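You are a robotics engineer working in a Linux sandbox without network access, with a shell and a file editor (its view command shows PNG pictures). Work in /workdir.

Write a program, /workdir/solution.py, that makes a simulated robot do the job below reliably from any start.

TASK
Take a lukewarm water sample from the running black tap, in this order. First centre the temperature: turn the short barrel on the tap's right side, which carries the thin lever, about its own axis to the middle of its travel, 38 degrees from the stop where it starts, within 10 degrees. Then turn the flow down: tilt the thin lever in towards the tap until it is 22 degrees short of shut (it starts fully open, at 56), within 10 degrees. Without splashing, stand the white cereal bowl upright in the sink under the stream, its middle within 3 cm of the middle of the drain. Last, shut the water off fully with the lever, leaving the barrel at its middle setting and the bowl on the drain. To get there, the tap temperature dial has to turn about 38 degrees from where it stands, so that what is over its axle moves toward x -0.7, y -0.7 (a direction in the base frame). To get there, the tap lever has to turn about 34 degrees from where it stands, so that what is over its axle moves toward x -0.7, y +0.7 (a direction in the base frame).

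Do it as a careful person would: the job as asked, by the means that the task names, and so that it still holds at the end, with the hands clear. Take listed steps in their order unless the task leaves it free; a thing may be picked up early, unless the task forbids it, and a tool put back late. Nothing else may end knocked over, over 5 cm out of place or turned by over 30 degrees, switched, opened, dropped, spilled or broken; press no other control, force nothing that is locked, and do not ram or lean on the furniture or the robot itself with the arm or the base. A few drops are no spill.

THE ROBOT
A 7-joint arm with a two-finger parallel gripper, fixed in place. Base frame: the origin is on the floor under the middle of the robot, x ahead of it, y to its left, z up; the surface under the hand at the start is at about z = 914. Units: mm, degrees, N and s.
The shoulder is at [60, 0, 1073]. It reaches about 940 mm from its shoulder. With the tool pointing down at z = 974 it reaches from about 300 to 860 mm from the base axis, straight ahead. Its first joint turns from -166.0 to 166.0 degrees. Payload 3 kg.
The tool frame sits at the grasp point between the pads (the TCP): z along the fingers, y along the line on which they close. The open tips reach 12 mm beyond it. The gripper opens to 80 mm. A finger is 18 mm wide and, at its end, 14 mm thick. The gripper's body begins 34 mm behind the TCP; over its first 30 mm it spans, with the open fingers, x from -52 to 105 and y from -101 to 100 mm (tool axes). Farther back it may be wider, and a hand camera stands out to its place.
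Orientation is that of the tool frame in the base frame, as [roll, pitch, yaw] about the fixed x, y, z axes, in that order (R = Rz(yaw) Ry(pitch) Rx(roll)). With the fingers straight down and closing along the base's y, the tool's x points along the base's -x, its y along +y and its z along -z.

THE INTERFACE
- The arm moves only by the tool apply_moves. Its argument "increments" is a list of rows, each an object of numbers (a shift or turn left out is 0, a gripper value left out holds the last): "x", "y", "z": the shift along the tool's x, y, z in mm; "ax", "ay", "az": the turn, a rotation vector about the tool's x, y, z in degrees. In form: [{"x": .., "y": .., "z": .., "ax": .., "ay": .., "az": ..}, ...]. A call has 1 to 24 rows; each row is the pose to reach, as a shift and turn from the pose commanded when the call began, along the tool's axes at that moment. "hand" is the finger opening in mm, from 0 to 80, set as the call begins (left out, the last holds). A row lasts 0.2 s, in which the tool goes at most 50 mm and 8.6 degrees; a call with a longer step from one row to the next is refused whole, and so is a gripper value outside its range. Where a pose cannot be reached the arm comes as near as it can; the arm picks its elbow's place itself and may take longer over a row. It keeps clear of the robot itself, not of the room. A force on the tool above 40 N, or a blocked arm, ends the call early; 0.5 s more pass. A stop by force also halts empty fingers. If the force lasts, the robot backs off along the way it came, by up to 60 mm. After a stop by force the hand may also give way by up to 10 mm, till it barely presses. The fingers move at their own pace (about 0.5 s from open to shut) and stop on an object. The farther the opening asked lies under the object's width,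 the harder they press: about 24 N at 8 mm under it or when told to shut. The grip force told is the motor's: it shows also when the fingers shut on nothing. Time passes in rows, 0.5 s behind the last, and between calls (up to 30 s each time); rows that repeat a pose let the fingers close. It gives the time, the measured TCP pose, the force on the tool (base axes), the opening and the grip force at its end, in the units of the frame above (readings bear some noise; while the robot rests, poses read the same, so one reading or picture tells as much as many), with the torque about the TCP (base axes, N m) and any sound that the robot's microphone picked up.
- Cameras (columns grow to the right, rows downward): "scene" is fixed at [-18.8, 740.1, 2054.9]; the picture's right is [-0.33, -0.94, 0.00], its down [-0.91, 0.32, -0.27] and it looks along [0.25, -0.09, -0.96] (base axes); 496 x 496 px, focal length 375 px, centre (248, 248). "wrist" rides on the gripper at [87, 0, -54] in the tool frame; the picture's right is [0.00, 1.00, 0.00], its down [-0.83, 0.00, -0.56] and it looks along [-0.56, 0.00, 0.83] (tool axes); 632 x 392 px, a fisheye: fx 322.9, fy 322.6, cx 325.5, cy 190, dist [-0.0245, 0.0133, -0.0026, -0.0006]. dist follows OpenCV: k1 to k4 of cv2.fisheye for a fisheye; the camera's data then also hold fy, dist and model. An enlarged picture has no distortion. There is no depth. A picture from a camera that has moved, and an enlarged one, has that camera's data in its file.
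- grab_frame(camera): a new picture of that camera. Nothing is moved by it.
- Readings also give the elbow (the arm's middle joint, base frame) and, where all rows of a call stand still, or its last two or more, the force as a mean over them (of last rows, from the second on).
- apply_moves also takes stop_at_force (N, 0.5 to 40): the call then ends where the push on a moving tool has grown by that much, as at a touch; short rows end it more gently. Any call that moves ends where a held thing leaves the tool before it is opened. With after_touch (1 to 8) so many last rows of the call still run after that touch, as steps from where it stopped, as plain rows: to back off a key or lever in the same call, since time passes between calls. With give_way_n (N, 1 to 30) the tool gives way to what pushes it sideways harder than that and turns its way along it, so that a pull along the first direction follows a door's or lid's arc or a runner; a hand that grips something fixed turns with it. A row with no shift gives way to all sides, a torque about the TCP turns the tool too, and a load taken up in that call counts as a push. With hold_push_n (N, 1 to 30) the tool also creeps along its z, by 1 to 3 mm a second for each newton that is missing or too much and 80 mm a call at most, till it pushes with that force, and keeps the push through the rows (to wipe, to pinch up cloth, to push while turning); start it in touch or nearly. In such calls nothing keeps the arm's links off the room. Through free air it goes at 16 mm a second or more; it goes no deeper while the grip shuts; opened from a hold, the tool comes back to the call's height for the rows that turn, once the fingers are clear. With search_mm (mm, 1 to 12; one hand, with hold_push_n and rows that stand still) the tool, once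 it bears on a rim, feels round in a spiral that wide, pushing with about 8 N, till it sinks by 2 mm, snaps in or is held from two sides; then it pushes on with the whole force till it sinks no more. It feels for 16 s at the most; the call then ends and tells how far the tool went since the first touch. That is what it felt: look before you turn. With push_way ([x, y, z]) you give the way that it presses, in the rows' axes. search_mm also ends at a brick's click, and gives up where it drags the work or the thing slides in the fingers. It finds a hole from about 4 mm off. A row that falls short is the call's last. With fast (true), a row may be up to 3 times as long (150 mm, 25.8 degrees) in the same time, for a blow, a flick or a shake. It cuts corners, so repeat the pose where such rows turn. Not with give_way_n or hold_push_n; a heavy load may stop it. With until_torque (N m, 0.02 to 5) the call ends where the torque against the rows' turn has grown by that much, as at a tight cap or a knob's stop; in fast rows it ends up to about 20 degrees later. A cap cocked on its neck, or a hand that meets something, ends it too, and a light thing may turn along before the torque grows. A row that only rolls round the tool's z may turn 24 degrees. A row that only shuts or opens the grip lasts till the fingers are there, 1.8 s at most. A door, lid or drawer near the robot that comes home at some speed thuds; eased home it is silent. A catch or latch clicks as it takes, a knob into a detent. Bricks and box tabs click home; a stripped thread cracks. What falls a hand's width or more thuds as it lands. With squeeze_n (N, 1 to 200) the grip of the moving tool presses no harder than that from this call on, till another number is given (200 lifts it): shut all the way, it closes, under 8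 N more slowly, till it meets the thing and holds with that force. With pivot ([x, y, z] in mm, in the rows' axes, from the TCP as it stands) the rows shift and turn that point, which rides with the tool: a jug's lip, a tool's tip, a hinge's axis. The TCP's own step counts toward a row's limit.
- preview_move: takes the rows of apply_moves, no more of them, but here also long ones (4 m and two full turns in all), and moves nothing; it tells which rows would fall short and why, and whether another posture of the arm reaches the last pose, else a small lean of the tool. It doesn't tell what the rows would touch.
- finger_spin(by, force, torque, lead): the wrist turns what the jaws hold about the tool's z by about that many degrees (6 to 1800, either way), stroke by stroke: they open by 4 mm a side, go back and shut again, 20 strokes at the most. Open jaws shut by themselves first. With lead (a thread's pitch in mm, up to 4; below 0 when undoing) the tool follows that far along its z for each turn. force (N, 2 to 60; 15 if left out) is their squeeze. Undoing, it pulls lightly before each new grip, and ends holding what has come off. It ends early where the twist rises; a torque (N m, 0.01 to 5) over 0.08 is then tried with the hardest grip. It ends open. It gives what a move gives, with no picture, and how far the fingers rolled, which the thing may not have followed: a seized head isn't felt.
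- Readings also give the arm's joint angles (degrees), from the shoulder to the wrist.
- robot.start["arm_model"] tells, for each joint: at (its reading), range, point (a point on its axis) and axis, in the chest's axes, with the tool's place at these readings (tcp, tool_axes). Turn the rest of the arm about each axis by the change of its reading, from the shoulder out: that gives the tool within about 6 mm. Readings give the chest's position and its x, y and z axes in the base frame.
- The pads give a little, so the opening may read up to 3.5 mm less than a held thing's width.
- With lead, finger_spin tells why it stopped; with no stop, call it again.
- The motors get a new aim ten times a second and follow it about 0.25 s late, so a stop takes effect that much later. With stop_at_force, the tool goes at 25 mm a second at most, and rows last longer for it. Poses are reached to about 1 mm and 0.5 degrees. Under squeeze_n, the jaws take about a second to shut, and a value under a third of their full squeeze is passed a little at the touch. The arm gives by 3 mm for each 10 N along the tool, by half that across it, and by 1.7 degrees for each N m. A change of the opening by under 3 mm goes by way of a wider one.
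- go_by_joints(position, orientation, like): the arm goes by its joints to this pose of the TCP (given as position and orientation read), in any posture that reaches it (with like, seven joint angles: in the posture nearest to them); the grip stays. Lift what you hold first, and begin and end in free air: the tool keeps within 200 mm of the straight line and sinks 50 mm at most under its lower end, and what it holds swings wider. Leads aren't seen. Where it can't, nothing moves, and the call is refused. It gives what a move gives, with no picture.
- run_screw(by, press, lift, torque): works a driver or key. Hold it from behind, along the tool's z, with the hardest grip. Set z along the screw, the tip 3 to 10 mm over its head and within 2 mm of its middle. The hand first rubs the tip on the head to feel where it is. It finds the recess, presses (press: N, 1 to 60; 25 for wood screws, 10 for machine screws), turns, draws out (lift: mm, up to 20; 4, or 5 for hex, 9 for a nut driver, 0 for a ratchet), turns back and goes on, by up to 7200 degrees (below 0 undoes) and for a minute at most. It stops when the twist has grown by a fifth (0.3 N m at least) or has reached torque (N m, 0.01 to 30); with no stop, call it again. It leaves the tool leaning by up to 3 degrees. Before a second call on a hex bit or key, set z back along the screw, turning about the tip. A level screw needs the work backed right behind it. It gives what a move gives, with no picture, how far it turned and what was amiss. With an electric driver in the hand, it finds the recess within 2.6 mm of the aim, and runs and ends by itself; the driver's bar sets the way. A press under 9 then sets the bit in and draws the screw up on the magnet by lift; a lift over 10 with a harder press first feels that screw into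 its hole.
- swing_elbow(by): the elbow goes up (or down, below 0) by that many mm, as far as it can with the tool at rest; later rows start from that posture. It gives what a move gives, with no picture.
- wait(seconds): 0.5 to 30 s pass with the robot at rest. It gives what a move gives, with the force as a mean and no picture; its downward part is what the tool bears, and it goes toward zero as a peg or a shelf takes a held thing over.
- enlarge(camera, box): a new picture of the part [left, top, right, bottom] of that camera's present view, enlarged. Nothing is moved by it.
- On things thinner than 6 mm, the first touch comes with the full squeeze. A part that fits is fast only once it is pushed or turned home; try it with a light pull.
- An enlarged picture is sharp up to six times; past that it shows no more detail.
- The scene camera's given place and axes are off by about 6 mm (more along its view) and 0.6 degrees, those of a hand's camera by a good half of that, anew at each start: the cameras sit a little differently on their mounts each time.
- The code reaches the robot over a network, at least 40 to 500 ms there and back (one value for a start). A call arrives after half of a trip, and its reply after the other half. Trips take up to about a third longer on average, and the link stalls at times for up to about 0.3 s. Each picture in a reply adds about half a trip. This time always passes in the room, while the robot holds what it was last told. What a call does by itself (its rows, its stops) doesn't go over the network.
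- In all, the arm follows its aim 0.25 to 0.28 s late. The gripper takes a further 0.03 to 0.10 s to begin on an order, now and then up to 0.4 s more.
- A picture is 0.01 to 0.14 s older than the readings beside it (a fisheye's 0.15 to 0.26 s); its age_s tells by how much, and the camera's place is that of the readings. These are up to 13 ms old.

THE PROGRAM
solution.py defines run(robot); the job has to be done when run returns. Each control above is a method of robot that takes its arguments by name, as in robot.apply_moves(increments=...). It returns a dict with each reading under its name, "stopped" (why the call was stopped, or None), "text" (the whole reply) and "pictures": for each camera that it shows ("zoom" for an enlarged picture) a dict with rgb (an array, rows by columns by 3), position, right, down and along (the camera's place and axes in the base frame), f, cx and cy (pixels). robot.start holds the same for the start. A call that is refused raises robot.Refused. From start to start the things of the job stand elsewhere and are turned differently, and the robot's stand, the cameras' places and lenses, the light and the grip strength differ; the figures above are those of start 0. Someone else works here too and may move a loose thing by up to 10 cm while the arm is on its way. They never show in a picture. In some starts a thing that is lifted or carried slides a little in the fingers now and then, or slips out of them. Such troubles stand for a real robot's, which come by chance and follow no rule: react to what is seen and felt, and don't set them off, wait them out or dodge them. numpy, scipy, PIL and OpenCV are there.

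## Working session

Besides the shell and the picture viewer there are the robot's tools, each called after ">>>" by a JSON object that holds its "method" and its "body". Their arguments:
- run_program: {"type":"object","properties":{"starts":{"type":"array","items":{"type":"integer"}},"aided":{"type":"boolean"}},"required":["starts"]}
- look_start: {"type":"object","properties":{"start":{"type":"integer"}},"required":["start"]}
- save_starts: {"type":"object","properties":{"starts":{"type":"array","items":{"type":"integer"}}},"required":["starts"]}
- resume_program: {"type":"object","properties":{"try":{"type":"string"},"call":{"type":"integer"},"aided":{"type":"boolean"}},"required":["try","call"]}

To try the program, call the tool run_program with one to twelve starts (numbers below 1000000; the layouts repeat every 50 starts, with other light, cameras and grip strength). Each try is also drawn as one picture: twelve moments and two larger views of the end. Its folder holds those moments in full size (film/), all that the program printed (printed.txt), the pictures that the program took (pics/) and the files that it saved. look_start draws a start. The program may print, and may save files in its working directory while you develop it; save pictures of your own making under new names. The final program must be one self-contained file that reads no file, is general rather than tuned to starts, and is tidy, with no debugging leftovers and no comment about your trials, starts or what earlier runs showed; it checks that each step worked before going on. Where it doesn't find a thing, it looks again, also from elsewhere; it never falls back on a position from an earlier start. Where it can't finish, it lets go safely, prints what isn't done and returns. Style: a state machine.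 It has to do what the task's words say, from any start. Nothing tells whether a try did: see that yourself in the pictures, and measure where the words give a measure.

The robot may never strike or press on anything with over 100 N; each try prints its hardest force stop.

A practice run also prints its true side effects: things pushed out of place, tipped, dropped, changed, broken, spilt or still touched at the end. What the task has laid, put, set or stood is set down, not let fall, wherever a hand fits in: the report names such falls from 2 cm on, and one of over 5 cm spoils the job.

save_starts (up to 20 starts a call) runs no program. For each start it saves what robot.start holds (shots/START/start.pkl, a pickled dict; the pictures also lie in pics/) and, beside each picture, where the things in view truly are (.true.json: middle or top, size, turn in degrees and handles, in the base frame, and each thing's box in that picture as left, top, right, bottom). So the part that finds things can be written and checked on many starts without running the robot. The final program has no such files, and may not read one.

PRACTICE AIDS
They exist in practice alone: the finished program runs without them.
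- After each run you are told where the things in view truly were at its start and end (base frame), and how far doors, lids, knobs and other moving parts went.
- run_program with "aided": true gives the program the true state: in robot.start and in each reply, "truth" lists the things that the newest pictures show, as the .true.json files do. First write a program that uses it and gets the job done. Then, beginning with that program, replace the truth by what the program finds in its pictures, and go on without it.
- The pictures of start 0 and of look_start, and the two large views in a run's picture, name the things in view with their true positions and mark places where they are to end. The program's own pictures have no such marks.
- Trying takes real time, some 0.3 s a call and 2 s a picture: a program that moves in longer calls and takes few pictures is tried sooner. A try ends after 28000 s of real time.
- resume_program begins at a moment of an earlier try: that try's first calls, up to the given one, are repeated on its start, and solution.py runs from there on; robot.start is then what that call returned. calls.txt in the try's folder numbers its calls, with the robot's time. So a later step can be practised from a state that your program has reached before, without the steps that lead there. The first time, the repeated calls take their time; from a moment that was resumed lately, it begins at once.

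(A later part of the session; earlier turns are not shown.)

>>> {"method": "run_program", "body": {"starts": [549,547,514,531,527,510,501,543,507,546,533,525]}}

```text
start 549: the program ran to its end; ended at 143 s after 71 calls; force stops 0; side effects: none; picture: runs/035_start549/film.png
truly, at the start (base frame, mm): tap temperature dial middle [585.0, -705.0, 975.0], turned to 0.0 degrees (shut 0.0, open 75.0); tap lever middle [555.0, -705.0, 1003.0], turned to 56.0 degrees (shut 0.0, open 56.0); cereal bowl middle [95.0, -242.0, 948.0], turned 8.0 degrees; sink top [650.0, -440.0, 695.0], turned 180.0 degrees; arrow card middle [62.0, -685.0, 1402.0], turned 90.0 degrees; vase middle [137.0, -729.0, 1442.0], turned 176.0 degrees; sprayer trigger middle [331.0, -681.0, 1032.0], slid to -0.0 (shut 0.0, open 5.0); flip lid middle [118.0, -752.0, 1085.0], turned to 112.0 degrees (shut 0.0, open 125.0); side sprayer middle [338.0, -718.0, 999.0], turned 180.0 degrees; dish soap bottle middle [118.0, -736.0, 992.0], turned 180.0 degrees
truly, at the end (base frame, mm): tap temperature dial middle [585.0, -705.0, 975.0], turned to 37.2 degrees (shut 0.0, open 75.0); tap lever middle [583.0, -679.0, 1009.0], turned to -0.0 degrees (shut 0.0, open 56.0); cereal bowl middle [648.0, -543.0, 719.0], turned 120.0 degrees; sink top [650.0, -440.0, 695.0], turned 180.0 degrees; sprayer trigger middle [331.0, -681.0, 1032.0], slid to -0.0 (shut 0.0, open 5.0); side sprayer middle [338.0, -718.0, 999.0], turned 180.0 degrees; hand-written notice middle [628.0, -780.0, 1157.0], turned 180.0 degrees; dish soap bottle middle [118.0, -736.0, 992.0], turned 180.0 degrees; flip lid middle [118.0, -752.0, 1085.0], turned to 112.0 degrees (shut 0.0, open 125.0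)
truly, parts that move: tap temperature dial turns from 0 (shut) to 75 (open) degrees: 0 at the start, 0 to 38.2 on the way, 37.2 at the end; tap lever turns from 0 (shut) to 56 (open) degrees: 56 at the start, 0 to 56 on the way, -0 at the end; sprayer trigger slides from 0 (shut) to 5 (open) mm: -0 at the start, -0 to -0 on the way, -0 at the end; flip lid turns from 0 (shut) to 125 (open) degrees: 112 at the start, 112 to 112 on the way, 112 at the end; soap pump slides from 0 (shut) to 14 (open) mm: -0 at the start, -0 to -0 on the way, -0 at the end; sash window slides from 0 (shut) to 380 (open) mm: -0 at the start, -0 to -0 on the way, -0 at the end
Step: find_sink
Step: measure_tap
Step: centre_dial
The lever is at 55.7 and the barrel at -0.2 degrees.
Step: centre_dial
The lever is at 56.7 and the barrel at 36.0 degrees.
Step: lower_flow
The lever is at 56.8 and the barrel at 36.3 degrees.
Step: lower_flow
The lever is at 19.6 and the barrel at 37.7 degrees.
Step: find_drain
Step: find_bowl
Step: reach_bowl
Step: pick_bowl
Step: carry_bowl
Step: set_bowl
Step: check_bowl
Step: judge_bowl
The bowl is 1 mm off the drain and leans 1 degrees.
Step: shut_off
The lever is at 0.2 and the barrel at 36.3 degrees.
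Done.

start 547: the program ran to its end; ended at 143 s after 72 calls; force stops 0; side effects: none; picture: runs/035_start547/film.png
truly, at the start (base frame, mm): tap temperature dial middle [403.0, 806.0, 975.0], turned to 0.0 degrees (shut 0.0, open 75.0); tap lever middle [424.0, 785.0, 1003.0], turned to 56.0 degrees (shut 0.0, open 56.0); cereal bowl middle [416.0, 105.0, 948.0], turned -45.0 degrees; sink top [170.0, 665.0, 695.0], turned -45.0 degrees; dish soap bottle middle [596.0, 339.0, 992.0], turned -45.0 degrees
truly, at the end (base frame, mm): tap temperature dial middle [403.0, 806.0, 975.0], turned to 36.7 degrees (shut 0.0, open 75.0); tap lever middle [386.0, 787.0, 1009.0], turned to -0.0 degrees (shut 0.0, open 56.0); cereal bowl middle [245.0, 736.0, 719.0], turned 27.0 degrees; sink top [170.0, 665.0, 695.0], turned -45.0 degrees; sprayer trigger middle [566.0, 610.0, 1032.0], slid to -0.0 (shut 0.0, open 5.0); side sprayer middle [586.0, 641.0, 999.0], turned -45.0 degrees; dish soap bottle middle [596.0, 339.0, 992.0], turned -45.0 degrees; hand-written notice middle [425.0, 890.0, 1157.0], turned -45.0 degrees
truly, parts that move: tap temperature dial turns from 0 (shut) to 75 (open) degrees: 0 at the start, 0 to 38.1 on the way, 36.7 at the end; tap lever turns from 0 (shut) to 56 (open) degrees: 56 at the start, 0 to 56 on the way, -0 at the end; sprayer trigger slides from 0 (shut) to 5 (open) mm: -0 at the start, -0 to -0 on the way, -0 at the end; flip lid turns from 0 (shut) to 125 (open) degrees: 112 at the start, 112 to 112 on the way, 112 at the end; soap pump slides from 0 (shut) to 14 (open) mm: -0 at the start, -0 to -0 on the way, -0 at the end; sash window slides from 0 (shut) to 380 (open) mm: -0 at the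 start, -0 to -0 on the way, -0 at the end
Step: find_sink
Step: measure_tap
Step: centre_dial
The lever is at 55.9 and the barrel at 1.4 degrees.
Step: centre_dial
The lever is at 56.8 and the barrel at 36.4 degrees.
Step: lower_flow
The lever is at 56.9 and the barrel at 36.5 degrees.
Step: lower_flow
The lever is at 19.9 and the barrel at 37.1 degrees.
Step: find_drain
Step: find_bowl
Step: reach_bowl
Step: pick_bowl
Step: carry_bowl
Step: set_bowl
Step: check_bowl
Step: judge_bowl
The bowl is 0 mm off the drain and leans 3 degrees.
Step: shut_off
The lever is at 0.2 and the barrel at 35.8 degrees.
Done.

start 514: the program ran to its end; ended at 167 s after 69 calls; force stops 0; side effects: none; picture: runs/035_start514/film.png
truly, at the start (base frame, mm): tap temperature dial middle [912.0, -155.0, 975.0], turned to 0.0 degrees (shut 0.0, open 75.0); tap lever middle [891.0, -177.0, 1003.0], turned to 56.0 degrees (shut 0.0, open 56.0); cereal bowl middle [250.0, -160.0, 948.0], turned -138.0 degrees; sink top [771.0, 78.0, 695.0], turned -135.0 degrees; sprayer trigger middle [716.0, -318.0, 1032.0], slid to -0.0 (shut 0.0, open 5.0); flip lid middle [512.0, -476.0, 1085.0], turned to 112.0 degrees (shut 0.0, open 125.0); side sprayer middle [747.0, -338.0, 999.0], turned -135.0 degrees
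truly, at the end (base frame, mm): tap temperature dial middle [912.0, -155.0, 975.0], turned to 38.1 degrees (shut 0.0, open 75.0); tap lever middle [892.0, -138.0, 1009.0], turned to 0.0 degrees (shut 0.0, open 56.0); cereal bowl middle [842.0, 4.0, 719.0], turned -28.0 degrees; sink top [771.0, 78.0, 695.0], turned -135.0 degrees; sprayer trigger middle [716.0, -318.0, 1032.0], slid to -0.0 (shut 0.0, open 5.0); side sprayer middle [747.0, -338.0, 999.0], turned -135.0 degrees; hand-written notice middle [996.0, -177.0, 1157.0], turned -135.0 degrees
truly, parts that move: tap temperature dial turns from 0 (shut) to 75 (open) degrees: 0 at the start, 0 to 40.8 on the way, 38.1 at the end; tap lever turns from 0 (shut) to 56 (open) degrees: 56 at the start, -0 to 56 on the way, 0 at the end; sprayer trigger slides from 0 (shut) to 5 (open) mm: -0 at the start, -0 to -0 on the way, -0 at the end; flip lid turns from 0 (shut) to 125 (open) degrees: 112 at the start, 112 to 112 on the way, 112 at the end; soap pump slides from 0 (shut) to 14 (open) mm: -0 at the start, -0 to -0 on the way, -0 at the end; sash window slides from 0 (shut) to 380 (open) mm: -0 at the start, -0 to -0 on the way, -0 at the end
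Step: find_sink
Step: measure_tap
Step: centre_dial
The lever is at 55.5 and the barrel at 6.9 degrees.
Step: centre_dial
The lever is at 55.6 and the barrel at 39.4 degrees.
Step: lower_flow
The lever is at 55.6 and the barrel at 39.3 degrees.
Step: lower_flow
The lever is at 22.4 and the barrel at 39.2 degrees.
Step: find_drain
Step: find_bowl
Step: reach_bowl
Step: pick_bowl
Step: carry_bowl
Step: set_bowl
Step: check_bowl
Step: judge_bowl
The bowl is 0 mm off the drain and leans 2 degrees.
Step: shut_off
The lever is at -0.4 and the barrel at 37.5 degrees.
Done.

start 531: the program ran to its end; ended at 163 s after 71 calls; force stops 0; side effects: none; picture: runs/035_start531/film.png
truly, at the start (base frame, mm): tap temperature dial middle [585.0, -755.0, 975.0], turned to 0.0 degrees (shut 0.0, open 75.0); tap lever middle [555.0, -755.0, 1003.0], turned to 56.0 degrees (shut 0.0, open 56.0); cereal bowl middle [176.0, -432.0, 948.0], turned -92.0 degrees; sink top [650.0, -490.0, 695.0], turned 180.0 degrees
truly, at the end (base frame, mm): tap temperature dial middle [585.0, -755.0, 975.0], turned to 37.9 degrees (shut 0.0, open 75.0); tap lever middle [583.0, -729.0, 1009.0], turned to -0.0 degrees (shut 0.0, open 56.0); cereal bowl middle [647.0, -591.0, 719.0], turned -83.0 degrees; sink top [650.0, -490.0, 695.0], turned 180.0 degrees; sprayer trigger middle [331.0, -731.0, 1032.0], slid to -0.0 (shut 0.0, open 5.0); side sprayer middle [338.0, -768.0, 999.0], turned 180.0 degrees; flip lid middle [160.0, -698.0, 1085.0], turned to 112.0 degrees (shut 0.0, open 125.0); dish soap bottle middle [160.0, -682.0, 992.0], turned 180.0 degrees; hand-written notice middle [628.0, -830.0, 1157.0], turned 180.0 degrees
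truly, parts that move: tap temperature dial turns from 0 (shut) to 75 (open) degrees: 0 at the start, 0 to 39.2 on the way, 37.9 at the end; tap lever turns from 0 (shut) to 56 (open) degrees: 56 at the start, -0 to 56 on the way, -0 at the end; sprayer trigger slides from 0 (shut) to 5 (open) mm: -0 at the start, -0 to -0 on the way, -0 at the end; flip lid turns from 0 (shut) to 125 (open) degrees: 112 at the start, 112 to 112 on the way, 112 at the end; soap pump slides from 0 (shut) to 14 (open) mm: -0 at the start, -0 to -0 on the way, -0 at the end; sash window slides from 0 (shut) to 380 (open) mm: -0 at the start, -0 to -0 on the way, -0 at the end
Step: find_sink
Step: measure_tap
Step: centre_dial
The lever is at 55.4 and the barrel at 4.2 degrees.
Step: centre_dial
The lever is at 55.9 and the barrel at 38.7 degrees.
Step: lower_flow
The lever is at 55.9 and the barrel at 39.0 degrees.
Step: lower_flow
The lever is at 22.1 and the barrel at 38.6 degrees.
Step: find_drain
Step: find_bowl
Step: reach_bowl
Step: pick_bowl
Step: carry_bowl
Step: set_bowl
Step: check_bowl
Step: judge_bowl
The bowl is 1 mm off the drain and leans 3 degrees.
Step: shut_off
The lever is at 0.2 and the barrel at 38.1 degrees.
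Done.

start 527: the program ran to its end; ended at 176 s after 85 calls; force stops 0; side effects: none; picture: runs/035_start527/film.png
truly, at the start (base frame, mm): tap temperature dial middle [877.0, -332.0, 975.0], turned to 0.0 degrees (shut 0.0, open 75.0); tap lever middle [855.0, -354.0, 1003.0], turned to 56.0 degrees (shut 0.0, open 56.0); cereal bowl middle [294.0, -576.0, 948.0], turned 130.0 degrees; sink top [735.0, -99.0, 695.0], turned -135.0 degrees; flip lid middle [424.0, -705.0, 1085.0], turned to 112.0 degrees (shut 0.0, open 125.0); sprayer trigger middle [680.0, -495.0, 1032.0], slid to -0.0 (shut 0.0, open 5.0); dish soap bottle middle [412.0, -694.0, 992.0], turned -135.0 degrees; side sprayer middle [711.0, -515.0, 999.0], turned -135.0 degrees
truly, at the end (base frame, mm): tap temperature dial middle [877.0, -332.0, 975.0], turned to 37.3 degrees (shut 0.0, open 75.0); tap lever middle [857.0, -315.0, 1009.0], turned to 0.0 degrees (shut 0.0, open 56.0); cereal bowl middle [807.0, -173.0, 719.0], turned 109.0 degrees; sink top [735.0, -99.0, 695.0], turned -135.0 degrees; sprayer trigger middle [680.0, -495.0, 1032.0], slid to -0.0 (shut 0.0, open 5.0); side sprayer middle [711.0, -515.0, 999.0], turned -135.0 degrees; hand-written notice middle [960.0, -354.0, 1157.0], turned -135.0 degrees
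truly, parts that move: tap temperature dial turns from 0 (shut) to 75 (open) degrees: 0 at the start, 0 to 38.3 on the way, 37.3 at the end; tap lever turns from 0 (shut) to 56 (open) degrees: 56 at the start, -0 to 56 on the way, 0 at the end; flip lid turns from 0 (shut) to 125 (open) degrees: 112 at the start, 112 to 112 on the way, 112 at the end; sprayer trigger slides from 0 (shut) to 5 (open) mm: -0 at the start, -0 to -0 on the way, -0 at the end; soap pump slides from 0 (shut) to 14 (open) mm: -0 at the start, -0 to -0 on the way, -0 at the end; sash window slides from 0 (shut) to 380 (open) mm: -0 at the start, -0 to -0 on the way, -0 at the end
Step: find_sink
Step: measure_tap
Step: centre_dial
The lever is at 56.0 and the barrel at 2.9 degrees.
Step: centre_dial
The lever is at 56.3 and the barrel at 36.2 degrees.
Step: lower_flow
The lever is at 56.4 and the barrel at 36.1 degrees.
Step: lower_flow
The lever is at 20.0 and the barrel at 37.9 degrees.
Step: find_drain
Step: find_bowl
Step: reach_bowl
Step: pick_bowl
The bowl has slid in the fingers and is taken anew.
Step: reach_bowl
Step: pick_bowl
Step: carry_bowl
Step: set_bowl
Step: check_bowl
Step: judge_bowl
The bowl is 1 mm off the drain and leans 1 degrees.
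Step: shut_off
The lever is at 0.0 and the barrel at 36.9 degrees.
Done.

start 510: the program ran to its end; ended at 151 s after 80 calls; force stops 0; side effects: none; picture: runs/035_start510/film.png
truly, at the start (base frame, mm): tap temperature dial middle [474.0, 736.0, 975.0], turned to 0.0 degrees (shut 0.0, open 75.0); tap lever middle [495.0, 714.0, 1003.0], turned to 56.0 degrees (shut 0.0, open 56.0); cereal bowl middle [688.0, 213.0, 948.0], turned -53.0 degrees; sink top [240.0, 594.0, 695.0], turned -45.0 degrees; sprayer trigger middle [636.0, 539.0, 1032.0], slid to -0.0 (shut 0.0, open 5.0); side sprayer middle [657.0, 570.0, 999.0], turned -45.0 degrees; flip lid middle [743.0, 386.0, 1085.0], turned to 112.0 degrees (shut 0.0, open 125.0); dish soap bottle middle [731.0, 375.0, 992.0], turned -45.0 degrees; hand-written notice middle [496.0, 819.0, 1157.0], turned -45.0 degrees
truly, at the end (base frame, mm): tap temperature dial middle [474.0, 736.0, 975.0], turned to 38.0 degrees (shut 0.0, open 75.0); tap lever middle [456.0, 715.0, 1009.0], turned to -0.0 degrees (shut 0.0, open 56.0); cereal bowl middle [314.0, 665.0, 719.0], turned -77.0 degrees; sink top [240.0, 594.0, 695.0], turned -45.0 degrees; sprayer trigger middle [636.0, 539.0, 1032.0], slid to -0.0 (shut 0.0, open 5.0); side sprayer middle [657.0, 570.0, 999.0], turned -45.0 degrees; dish soap bottle middle [731.0, 375.0, 992.0], turned -45.0 degrees; flip lid middle [743.0, 386.0, 1085.0], turned to 112.0 degrees (shut 0.0, open 125.0); hand-written notice middle [496.0, 819.0, 1157.0], turned -45.0 degrees
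truly, parts that move: tap temperature dial turns from 0 (shut) to 75 (open) degrees: 0 at the start, 0 to 41.9 on the way, 38 at the end; tap lever turns from 0 (shut) to 56 (open) degrees: 56 at the start, -0 to 56 on the way, -0 at the end; sprayer trigger slides from 0 (shut) to 5 (open) mm: -0 at the start, -0 to -0 on the way, -0 at the end; flip lid turns from 0 (shut) to 125 (open) degrees: 112 at the start, 112 to 112 on the way, 112 at the end; soap pump slides from 0 (shut) to 14 (open) mm: -0 at the start, -0 to -0 on the way, -0 at the end; sash window slides from 0 (shut) to 380 (open) mm: -0 at the start, -0 to -0 on the way, -0 at the end
Step: find_sink
Step: measure_tap
Step: centre_dial
The lever is at 55.9 and the barrel at 3.5 degrees.
Step: centre_dial
The lever is at 56.7 and the barrel at 38.2 degrees.
Step: lower_flow
The lever is at 56.7 and the barrel at 38.6 degrees.
Step: lower_flow
The lever is at 26.4 and the barrel at 37.6 degrees.
Step: find_drain
Step: find_bowl
Step: reach_bowl
Step: pick_bowl
Step: reach_bowl
Step: pick_bowl
Step: carry_bowl
Step: set_bowl
Step: check_bowl
Step: judge_bowl
The bowl is 1 mm off the drain and leans 2 degrees.
Step: shut_off
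The lever is at 0.0 and the barrel at 37.0 degrees.
Done.

start 501: the program ran to its end; ended at 145 s after 71 calls; force stops 0; side effects: none; picture: runs/035_start501/film.png
truly, at the start (base frame, mm): tap temperature dial middle [877.0, -261.0, 975.0], turned to 0.0 degrees (shut 0.0, open 75.0); tap lever middle [855.0, -283.0, 1003.0], turned to 56.0 degrees (shut 0.0, open 56.0); cereal bowl middle [148.0, -327.0, 948.0], turned -50.0 degrees; sink top [735.0, -28.0, 695.0], turned -135.0 degrees
truly, at the end (base frame, mm): tap temperature dial middle [877.0, -261.0, 975.0], turned to 38.3 degrees (shut 0.0, open 75.0); tap lever middle [857.0, -244.0, 1009.0], turned to 0.0 degrees (shut 0.0, open 56.0); cereal bowl middle [806.0, -102.0, 719.0], turned 47.0 degrees; sink top [735.0, -28.0, 695.0], turned -135.0 degrees; sprayer trigger middle [680.0, -424.0, 1032.0], slid to -0.0 (shut 0.0, open 5.0); side sprayer middle [711.0, -445.0, 999.0], turned -135.0 degrees; dish soap bottle middle [425.0, -470.0, 992.0], turned -135.0 degrees; hand-written notice middle [960.0, -284.0, 1157.0], turned -135.0 degrees
truly, parts that move: tap temperature dial turns from 0 (shut) to 75 (open) degrees: 0 at the start, 0 to 41.8 on the way, 38.3 at the end; tap lever turns from 0 (shut) to 56 (open) degrees: 56 at the start, -0 to 56 on the way, 0 at the end; flip lid turns from 0 (shut) to 125 (open) degrees: 112 at the start, 112 to 112 on the way, 112 at the end; sprayer trigger slides from 0 (shut) to 5 (open) mm: -0 at the start, -0 to -0 on the way, -0 at the end; soap pump slides from 0 (shut) to 14 (open) mm: -0 at the start, -0 to -0 on the way, -0 at the end; sash window slides from 0 (shut) to 380 (open) mm: -0 at the start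, -0 to -0 on the way, -0 at the end
Step: find_sink
Step: measure_tap
Step: centre_dial
The lever is at 55.5 and the barrel at 5.3 degrees.
Step: centre_dial
The lever is at 55.6 and the barrel at 39.9 degrees.
Step: lower_flow
The lever is at 55.6 and the barrel at 39.7 degrees.
Step: lower_flow
The lever is at 23.2 and the barrel at 39.4 degrees.
Step: find_drain
Step: find_bowl
Step: reach_bowl
Step: pick_bowl
Step: carry_bowl
Step: set_bowl
Step: check_bowl
Step: judge_bowl
The bowl is 0 mm off the drain and leans 1 degrees.
Step: shut_off
The lever is at -0.3 and the barrel at 38.0 degrees.
Done.

start 543: the program ran to its end; ended at 170 s after 73 calls; force stops 0; side effects: none; picture: runs/035_start543/film.png
truly, at the start (base frame, mm): tap temperature dial middle [755.0, 585.0, 975.0], turned to 0.0 degrees (shut 0.0, open 75.0); tap lever middle [755.0, 555.0, 1003.0], turned to 56.0 degrees (shut 0.0, open 56.0); cereal bowl middle [305.0, 109.0, 948.0], turned -169.0 degrees; sink top [490.0, 650.0, 695.0], turned -90.0 degrees; flip lid middle [577.0, 118.0, 1085.0], turned to 112.0 degrees (shut 0.0, open 125.0); dish soap bottle middle [561.0, 118.0, 992.0], turned -90.0 degrees; arrow card middle [735.0, 62.0, 1402.0], turned 180.0 degrees
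truly, at the end (base frame, mm): tap temperature dial middle [755.0, 585.0, 975.0], turned to 36.9 degrees (shut 0.0, open 75.0); tap lever middle [729.0, 583.0, 1009.0], turned to 0.0 degrees (shut 0.0, open 56.0); cereal bowl middle [593.0, 648.0, 719.0], turned -90.0 degrees; sink top [490.0, 650.0, 695.0], turned -90.0 degrees; sprayer trigger middle [731.0, 331.0, 1032.0], slid to -0.0 (shut 0.0, open 5.0); side sprayer middle [768.0, 339.0, 999.0], turned -90.0 degrees; dish soap bottle middle [561.0, 118.0, 992.0], turned -90.0 degrees; hand-written notice middle [830.0, 628.0, 1157.0], turned -90.0 degrees
truly, parts that move: tap temperature dial turns from 0 (shut) to 75 (open) degrees: 0 at the start, 0 to 39.4 on the way, 36.9 at the end; tap lever turns from 0 (shut) to 56 (open) degrees: 56 at the start, -0 to 56 on the way, 0 at the end; flip lid turns from 0 (shut) to 125 (open) degrees: 112 at the start, 112 to 112 on the way, 112 at the end; sprayer trigger slides from 0 (shut) to 5 (open) mm: -0 at the start, -0 to -0 on the way, -0 at the end; soap pump slides from 0 (shut) to 14 (open) mm: -0 at the start, -0 to -0 on the way, -0 at the end; sash window slides from 0 (shut) to 380 (open) mm: -0 at the start, -0 to -0 on the way, -0 at the end
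Step: find_sink
Step: measure_tap
Step: centre_dial
The lever is at 55.9 and the barrel at 3.2 degrees.
Step: centre_dial
The lever is at 56.5 and the barrel at 38.3 degrees.
Step: lower_flow
The lever is at 56.6 and the barrel at 38.4 degrees.
Step: lower_flow
The lever is at 21.1 and the barrel at 37.6 degrees.
Step: find_drain
Step: find_bowl
Step: reach_bowl
Step: pick_bowl
Step: carry_bowl
Step: set_bowl
Step: check_bowl
Step: judge_bowl
The bowl is 0 mm off the drain and leans 3 degrees.
Step: shut_off
The lever is at 0.4 and the barrel at 36.7 degrees.
Done.

start 507: the program ran to its end; ended at 147 s after 71 calls; force stops 0; side effects: none; picture: runs/035_start507/film.png
truly, at the start (base frame, mm): tap temperature dial middle [855.0, 385.0, 975.0], turned to 0.0 degrees (shut 0.0, open 75.0); tap lever middle [855.0, 355.0, 1003.0], turned to 56.0 degrees (shut 0.0, open 56.0); cereal bowl middle [709.0, -183.0, 948.0], turned 98.0 degrees; sink top [590.0, 450.0, 695.0], turned -90.0 degrees
truly, at the end (base frame, mm): tap temperature dial middle [855.0, 385.0, 975.0], turned to 36.4 degrees (shut 0.0, open 75.0); tap lever middle [830.0, 383.0, 1010.0], turned to -0.0 degrees (shut 0.0, open 56.0); cereal bowl middle [693.0, 447.0, 719.0], turned 82.0 degrees; sink top [590.0, 450.0, 695.0], turned -90.0 degrees; sprayer trigger middle [831.0, 131.0, 1032.0], slid to -0.0 (shut 0.0, open 5.0); side sprayer middle [867.0, 139.0, 999.0], turned -90.0 degrees; hand-written notice middle [930.0, 428.0, 1157.0], turned -90.0 degrees; dish soap bottle middle [864.0, -82.0, 992.0], turned -90.0 degrees; flip lid middle [880.0, -82.0, 1085.0], turned to 112.0 degrees (shut 0.0, open 125.0)
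truly, parts that move: tap temperature dial turns from 0 (shut) to 75 (open) degrees: 0 at the start, 0 to 38.6 on the way, 36.4 at the end; tap lever turns from 0 (shut) to 56 (open) degrees: 56 at the start, -0 to 56 on the way, -0 at the end; sprayer trigger slides from 0 (shut) to 5 (open) mm: -0 at the start, -0 to -0 on the way, -0 at the end; soap pump slides from 0 (shut) to 14 (open) mm: -0 at the start, -0 to -0 on the way, -0 at the end; flip lid turns from 0 (shut) to 125 (open) degrees: 112 at the start, 112 to 112 on the way, 112 at the end; sash window slides from 0 (shut) to 380 (open) mm: -0 at the start, -0 to -0 on the way, -0 at the end
Step: find_sink
Step: measure_tap
Step: centre_dial
The lever is at 55.2 and the barrel at 6.7 degrees.
Step: centre_dial
The lever is at 55.8 and the barrel at 38.0 degrees.
Step: lower_flow
The lever is at 55.7 and the barrel at 38.2 degrees.
Step: lower_flow
The lever is at 22.1 and the barrel at 37.8 degrees.
Step: find_drain
Step: find_bowl
Step: reach_bowl
Step: pick_bowl
Step: carry_bowl
Step: set_bowl
Step: check_bowl
Step: judge_bowl
The bowl is 1 mm off the drain and leans 4 degrees.
Step: shut_off
The lever is at -0.4 and the barrel at 35.7 degrees.
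Done.

start 546: the program ran to its end; ended at 154 s after 77 calls; force stops 0; side effects: none; picture: runs/035_start546/film.png
truly, at the start (base frame, mm): tap temperature dial middle [473.0, 736.0, 975.0], turned to 0.0 degrees (shut 0.0, open 75.0); tap lever middle [495.0, 714.0, 1003.0], turned to 56.0 degrees (shut 0.0, open 56.0); cereal bowl middle [744.0, 221.0, 948.0], turned 136.0 degrees; sink top [240.0, 594.0, 695.0], turned -45.0 degrees; hand-written notice middle [495.0, 819.0, 1157.0], turned -45.0 degrees
truly, at the end (base frame, mm): tap temperature dial middle [473.0, 736.0, 975.0], turned to 37.6 degrees (shut 0.0, open 75.0); tap lever middle [456.0, 716.0, 1009.0], turned to -0.0 degrees (shut 0.0, open 56.0); cereal bowl middle [314.0, 665.0, 719.0], turned 111.0 degrees; sink top [240.0, 594.0, 695.0], turned -45.0 degrees; sprayer trigger middle [636.0, 539.0, 1032.0], slid to -0.0 (shut 0.0, open 5.0); side sprayer middle [656.0, 570.0, 999.0], turned -45.0 degrees; hand-written notice middle [495.0, 819.0, 1157.0], turned -45.0 degrees; dish soap bottle middle [814.0, 416.0, 992.0], turned -45.0 degrees; flip lid middle [826.0, 428.0, 1085.0], turned to 112.0 degrees (shut 0.0, open 125.0)
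truly, parts that move: tap temperature dial turns from 0 (shut) to 75 (open) degrees: 0 at the start, 0 to 41.2 on the way, 37.6 at the end; tap lever turns from 0 (shut) to 56 (open) degrees: 56 at the start, -0 to 56 on the way, -0 at the end; sprayer trigger slides from 0 (shut) to 5 (open) mm: -0 at the start, -0 to -0 on the way, -0 at the end; soap pump slides from 0 (shut) to 14 (open) mm: -0 at the start, -0 to -0 on the way, -0 at the end; flip lid turns from 0 (shut) to 125 (open) degrees: 112 at the start, 112 to 112 on the way, 112 at the end; sash window slides from 0 (shut) to 380 (open) mm: -0 at the start, -0 to -0 on the way, -0 at the end
Step: find_sink
Step: measure_tap
Step: centre_dial
The lever is at 55.2 and the barrel at 8.2 degrees.
Step: centre_dial
The lever is at 55.8 and the barrel at 39.2 degrees.
Step: lower_flow
The lever is at 55.8 and the barrel at 39.3 degrees.
Step: lower_flow
The lever is at 23.4 and the barrel at 39.1 degrees.
Step: find_drain
Step: find_bowl
Step: reach_bowl
Step: pick_bowl
Step: carry_bowl
Step: set_bowl
Step: check_bowl
Step: judge_bowl
The bowl is 1 mm off the drain and leans 4 degrees.
Step: shut_off
The lever is at -0.3 and the barrel at 36.8 degrees.
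Done.

start 533: the program ran to its end; ended at 152 s after 75 calls; force stops 0; side effects: none; picture: runs/035_start533/film.png
truly, at the start (base frame, mm): tap temperature dial middle [948.0, -191.0, 975.0], turned to 0.0 degrees (shut 0.0, open 75.0); tap lever middle [926.0, -212.0, 1003.0], turned to 56.0 degrees (shut 0.0, open 56.0); cereal bowl middle [364.0, -511.0, 948.0], turned -38.0 degrees; sink top [806.0, 42.0, 695.0], turned -135.0 degrees
truly, at the end (base frame, mm): tap temperature dial middle [948.0, -191.0, 975.0], turned to 36.0 degrees (shut 0.0, open 75.0); tap lever middle [928.0, -174.0, 1010.0], turned to -0.0 degrees (shut 0.0, open 56.0); cereal bowl middle [877.0, -31.0, 719.0], turned -43.0 degrees; sink top [806.0, 42.0, 695.0], turned -135.0 degrees; sprayer trigger middle [751.0, -354.0, 1032.0], slid to -0.0 (shut 0.0, open 5.0); side sprayer middle [782.0, -374.0, 999.0], turned -135.0 degrees; flip lid middle [603.0, -455.0, 1085.0], turned to 112.0 degrees (shut 0.0, open 125.0); dish soap bottle middle [592.0, -443.0, 992.0], turned -135.0 degrees; hand-written notice middle [1031.0, -213.0, 1157.0], turned -135.0 degrees
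truly, parts that move: tap temperature dial turns from 0 (shut) to 75 (open) degrees: 0 at the start, 0 to 38 on the way, 36 at the end; tap lever turns from 0 (shut) to 56 (open) degrees: 56 at the start, -0 to 56 on the way, -0 at the end; flip lid turns from 0 (shut) to 125 (open) degrees: 112 at the start, 112 to 112 on the way, 112 at the end; sprayer trigger slides from 0 (shut) to 5 (open) mm: -0 at the start, -0 to -0 on the way, -0 at the end; soap pump slides from 0 (shut) to 14 (open) mm: -0 at the start, -0 to -0 on the way, -0 at the end; sash window slides from 0 (shut) to 380 (open) mm: -0 at the start, -0 to -0 on the way, -0 at the end
Step: find_sink
Step: measure_tap
Step: centre_dial
The lever is at 55.6 and the barrel at 6.3 degrees.
Step: centre_dial
The lever is at 56.0 and the barrel at 37.4 degrees.
Step: lower_flow
The lever is at 55.9 and the barrel at 37.6 degrees.
Step: lower_flow
The lever is at 22.0 and the barrel at 37.3 degrees.
Step: find_drain
Step: find_bowl
Step: reach_bowl
Step: pick_bowl
Step: reach_bowl
Step: pick_bowl
Step: carry_bowl
Step: set_bowl
Step: check_bowl
Step: judge_bowl
The bowl is 1 mm off the drain and leans 1 degrees.
Step: shut_off
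The lever is at -0.2 and the barrel at 35.7 degrees.
Done.

start 525: the program ran to its end; ended at 153 s after 73 calls; force stops 0; side effects: none; picture: runs/035_start525/film.png
truly, at the start (base frame, mm): tap temperature dial middle [403.0, 806.0, 975.0], turned to 0.0 degrees (shut 0.0, open 75.0); tap lever middle [424.0, 785.0, 1003.0], turned to 56.0 degrees (shut 0.0, open 56.0); cereal bowl middle [629.0, 122.0, 948.0], turned 34.0 degrees; sink top [170.0, 665.0, 695.0], turned -45.0 degrees; sprayer trigger middle [566.0, 610.0, 1032.0], slid to -0.0 (shut 0.0, open 5.0)
truly, at the end (base frame, mm): tap temperature dial middle [403.0, 806.0, 975.0], turned to 36.8 degrees (shut 0.0, open 75.0); tap lever middle [386.0, 786.0, 1009.0], turned to -0.0 degrees (shut 0.0, open 56.0); cereal bowl middle [244.0, 736.0, 719.0], turned 17.0 degrees; sink top [170.0, 665.0, 695.0], turned -45.0 degrees; sprayer trigger middle [566.0, 610.0, 1032.0], slid to -0.0 (shut 0.0, open 5.0); side sprayer middle [586.0, 641.0, 999.0], turned -45.0 degrees; hand-written notice middle [425.0, 890.0, 1157.0], turned -45.0 degrees; dish soap bottle middle [730.0, 473.0, 992.0], turned -45.0 degrees; flip lid middle [742.0, 485.0, 1085.0], turned to 112.0 degrees (shut 0.0, open 125.0)
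truly, parts that move: tap temperature dial turns from 0 (shut) to 75 (open) degrees: 0 at the start, 0 to 38.4 on the way, 36.8 at the end; tap lever turns from 0 (shut) to 56 (open) degrees: 56 at the start, -0 to 56 on the way, -0 at the end; sprayer trigger slides from 0 (shut) to 5 (open) mm: -0 at the start, -0 to -0 on the way, -0 at the end; soap pump slides from 0 (shut) to 14 (open) mm: -0 at the start, -0 to -0 on the way, -0 at the end; flip lid turns from 0 (shut) to 125 (open) degrees: 112 at the start, 112 to 112 on the way, 112 at the end; sash window slides from 0 (shut) to 380 (open) mm: -0 at the start, -0 to -0 on the way, -0 at the end
Step: find_sink
Step: measure_tap
Step: centre_dial
The lever is at 55.8 and the barrel at 0.0 degrees.
Step: centre_dial
The lever is at 56.8 and the barrel at 36.6 degrees.
Step: lower_flow
The lever is at 56.8 and the barrel at 36.4 degrees.
Step: lower_flow
The lever is at 24.1 and the barrel at 35.2 degrees.
Step: find_drain
Step: find_bowl
Step: reach_bowl
Step: pick_bowl
Step: carry_bowl
Step: set_bowl
Step: check_bowl
Step: judge_bowl
The bowl is 1 mm off the drain and leans 2 degrees.
Step: shut_off
The lever is at 0.2 and the barrel at 36.0 degrees.
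Done.
```

```bash
cd /workdir && cat > dev/t41.py <<'E'
import cv2,numpy as np,sys,glob
ims=[]
for d in sorted(sum((glob.glob(f'runs/{p}*') for p in sys.argv[1:]),[])):
    im=cv2.imread(d+'/film.png')[600:1000,640:1280]; im=cv2.resize(im,(448,280),interpolation=cv2.INTER_AREA); cv2.putText(im,d[-3:],(5,270),0,.8,(0,255,0),2); ims.append(im)
while len(ims)%3: ims.append(ims[0]*0)
cv2.imwrite('dev/b.jpg',np.vstack([np.hstack(ims[i:i+3]) for i in range(0,len(ims),3)]))
E
python3 dev/t41.py 035; for s in 510 533 527; do ls runs/035_start$s/pics | grep png | tail -11 | tr '\n' ' '; echo; done
```

```text
046_wrist.png 049_wrist.png 050_scene.png 055_wrist.png 057_wrist.png 059_wrist.png 062_wrist.png 068_wrist.png 072_wrist.png 082_wrist.png 099_wrist.png 
043_wrist.png 046_wrist.png 047_scene.png 051_wrist.png 053_wrist.png 055_wrist.png 058_wrist.png 064_wrist.png 068_wrist.png 079_wrist.png 094_wrist.png 
048_wrist.png 050_scene.png 055_wrist.png 058_wrist.png 064_wrist.png 070_wrist.png 072_wrist.png 079_wrist.png 083_wrist.png 092_wrist.png 108_wrist.png 
```

View /workdir/dev/b.jpg

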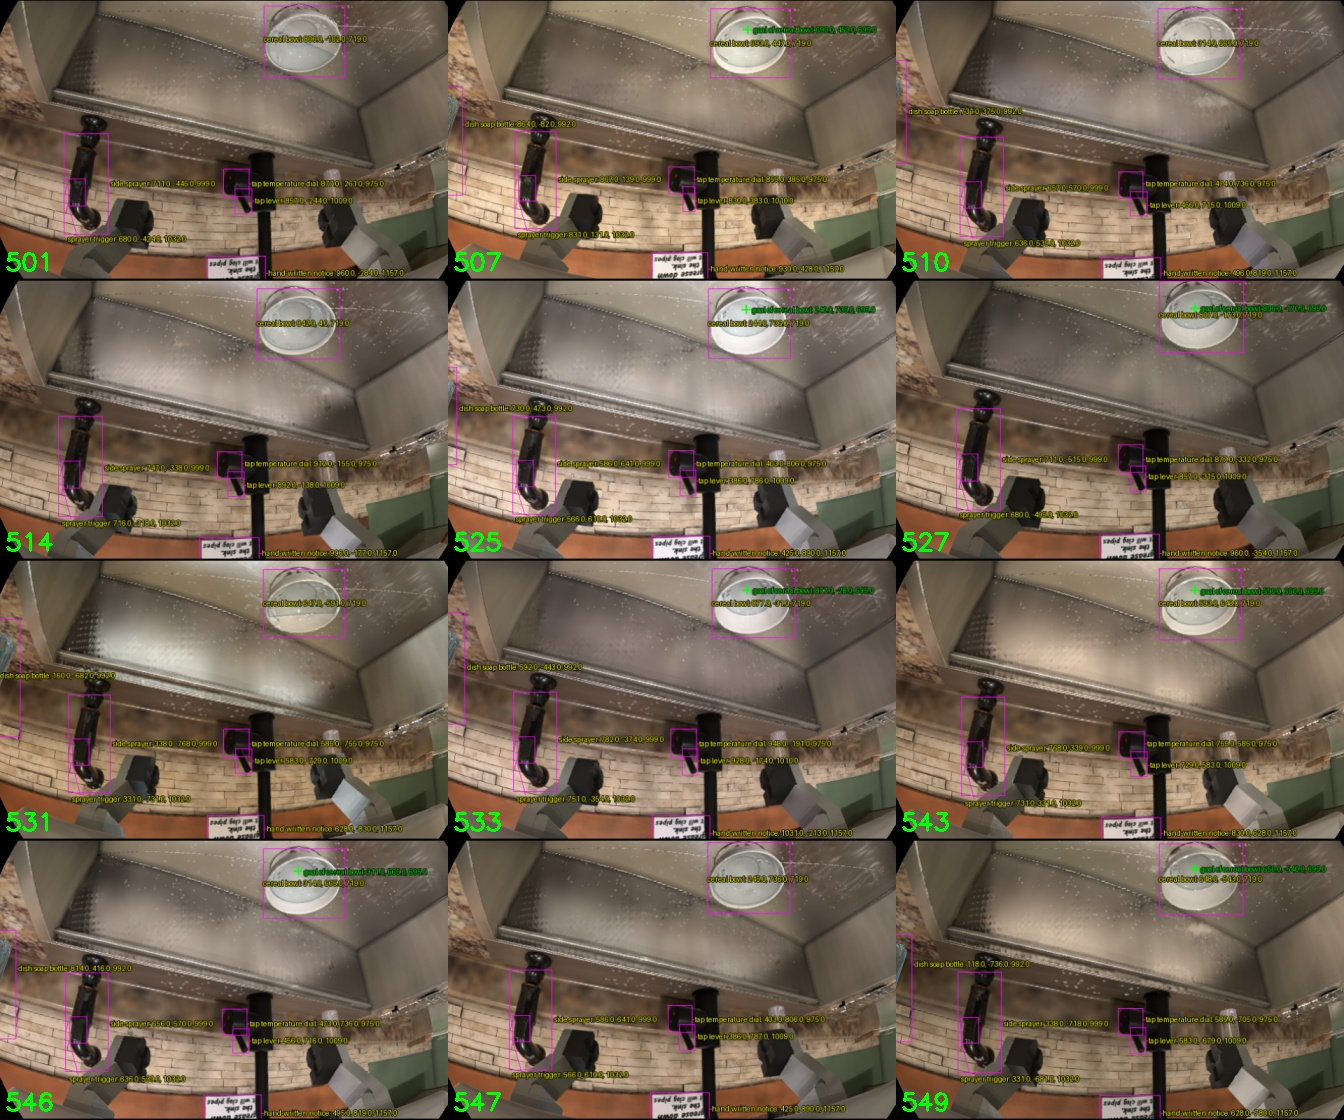

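```bash
cd /workdir && python3 - <<'E'
import cv2,numpy as np
rows=[]
for s,ns in ((510,('055','057','059')),(533,('051','053','055')),(527,('058','064','070'))):
    r=[]
    for n in ns:
        im=cv2.resize(cv2.imread(f'runs/035_start{s}/pics/{n}_wrist.png'),(448,278),interpolation=cv2.INTER_AREA); cv2.putText(im,f'{s}:{n}',(5,22),0,.7,(0,255,0),2); r.append(im)
    rows.append(np.hstack(r))
cv2.imwrite('dev/a.jpg',np.vstack(rows))
E
```

```text
(no output)
```

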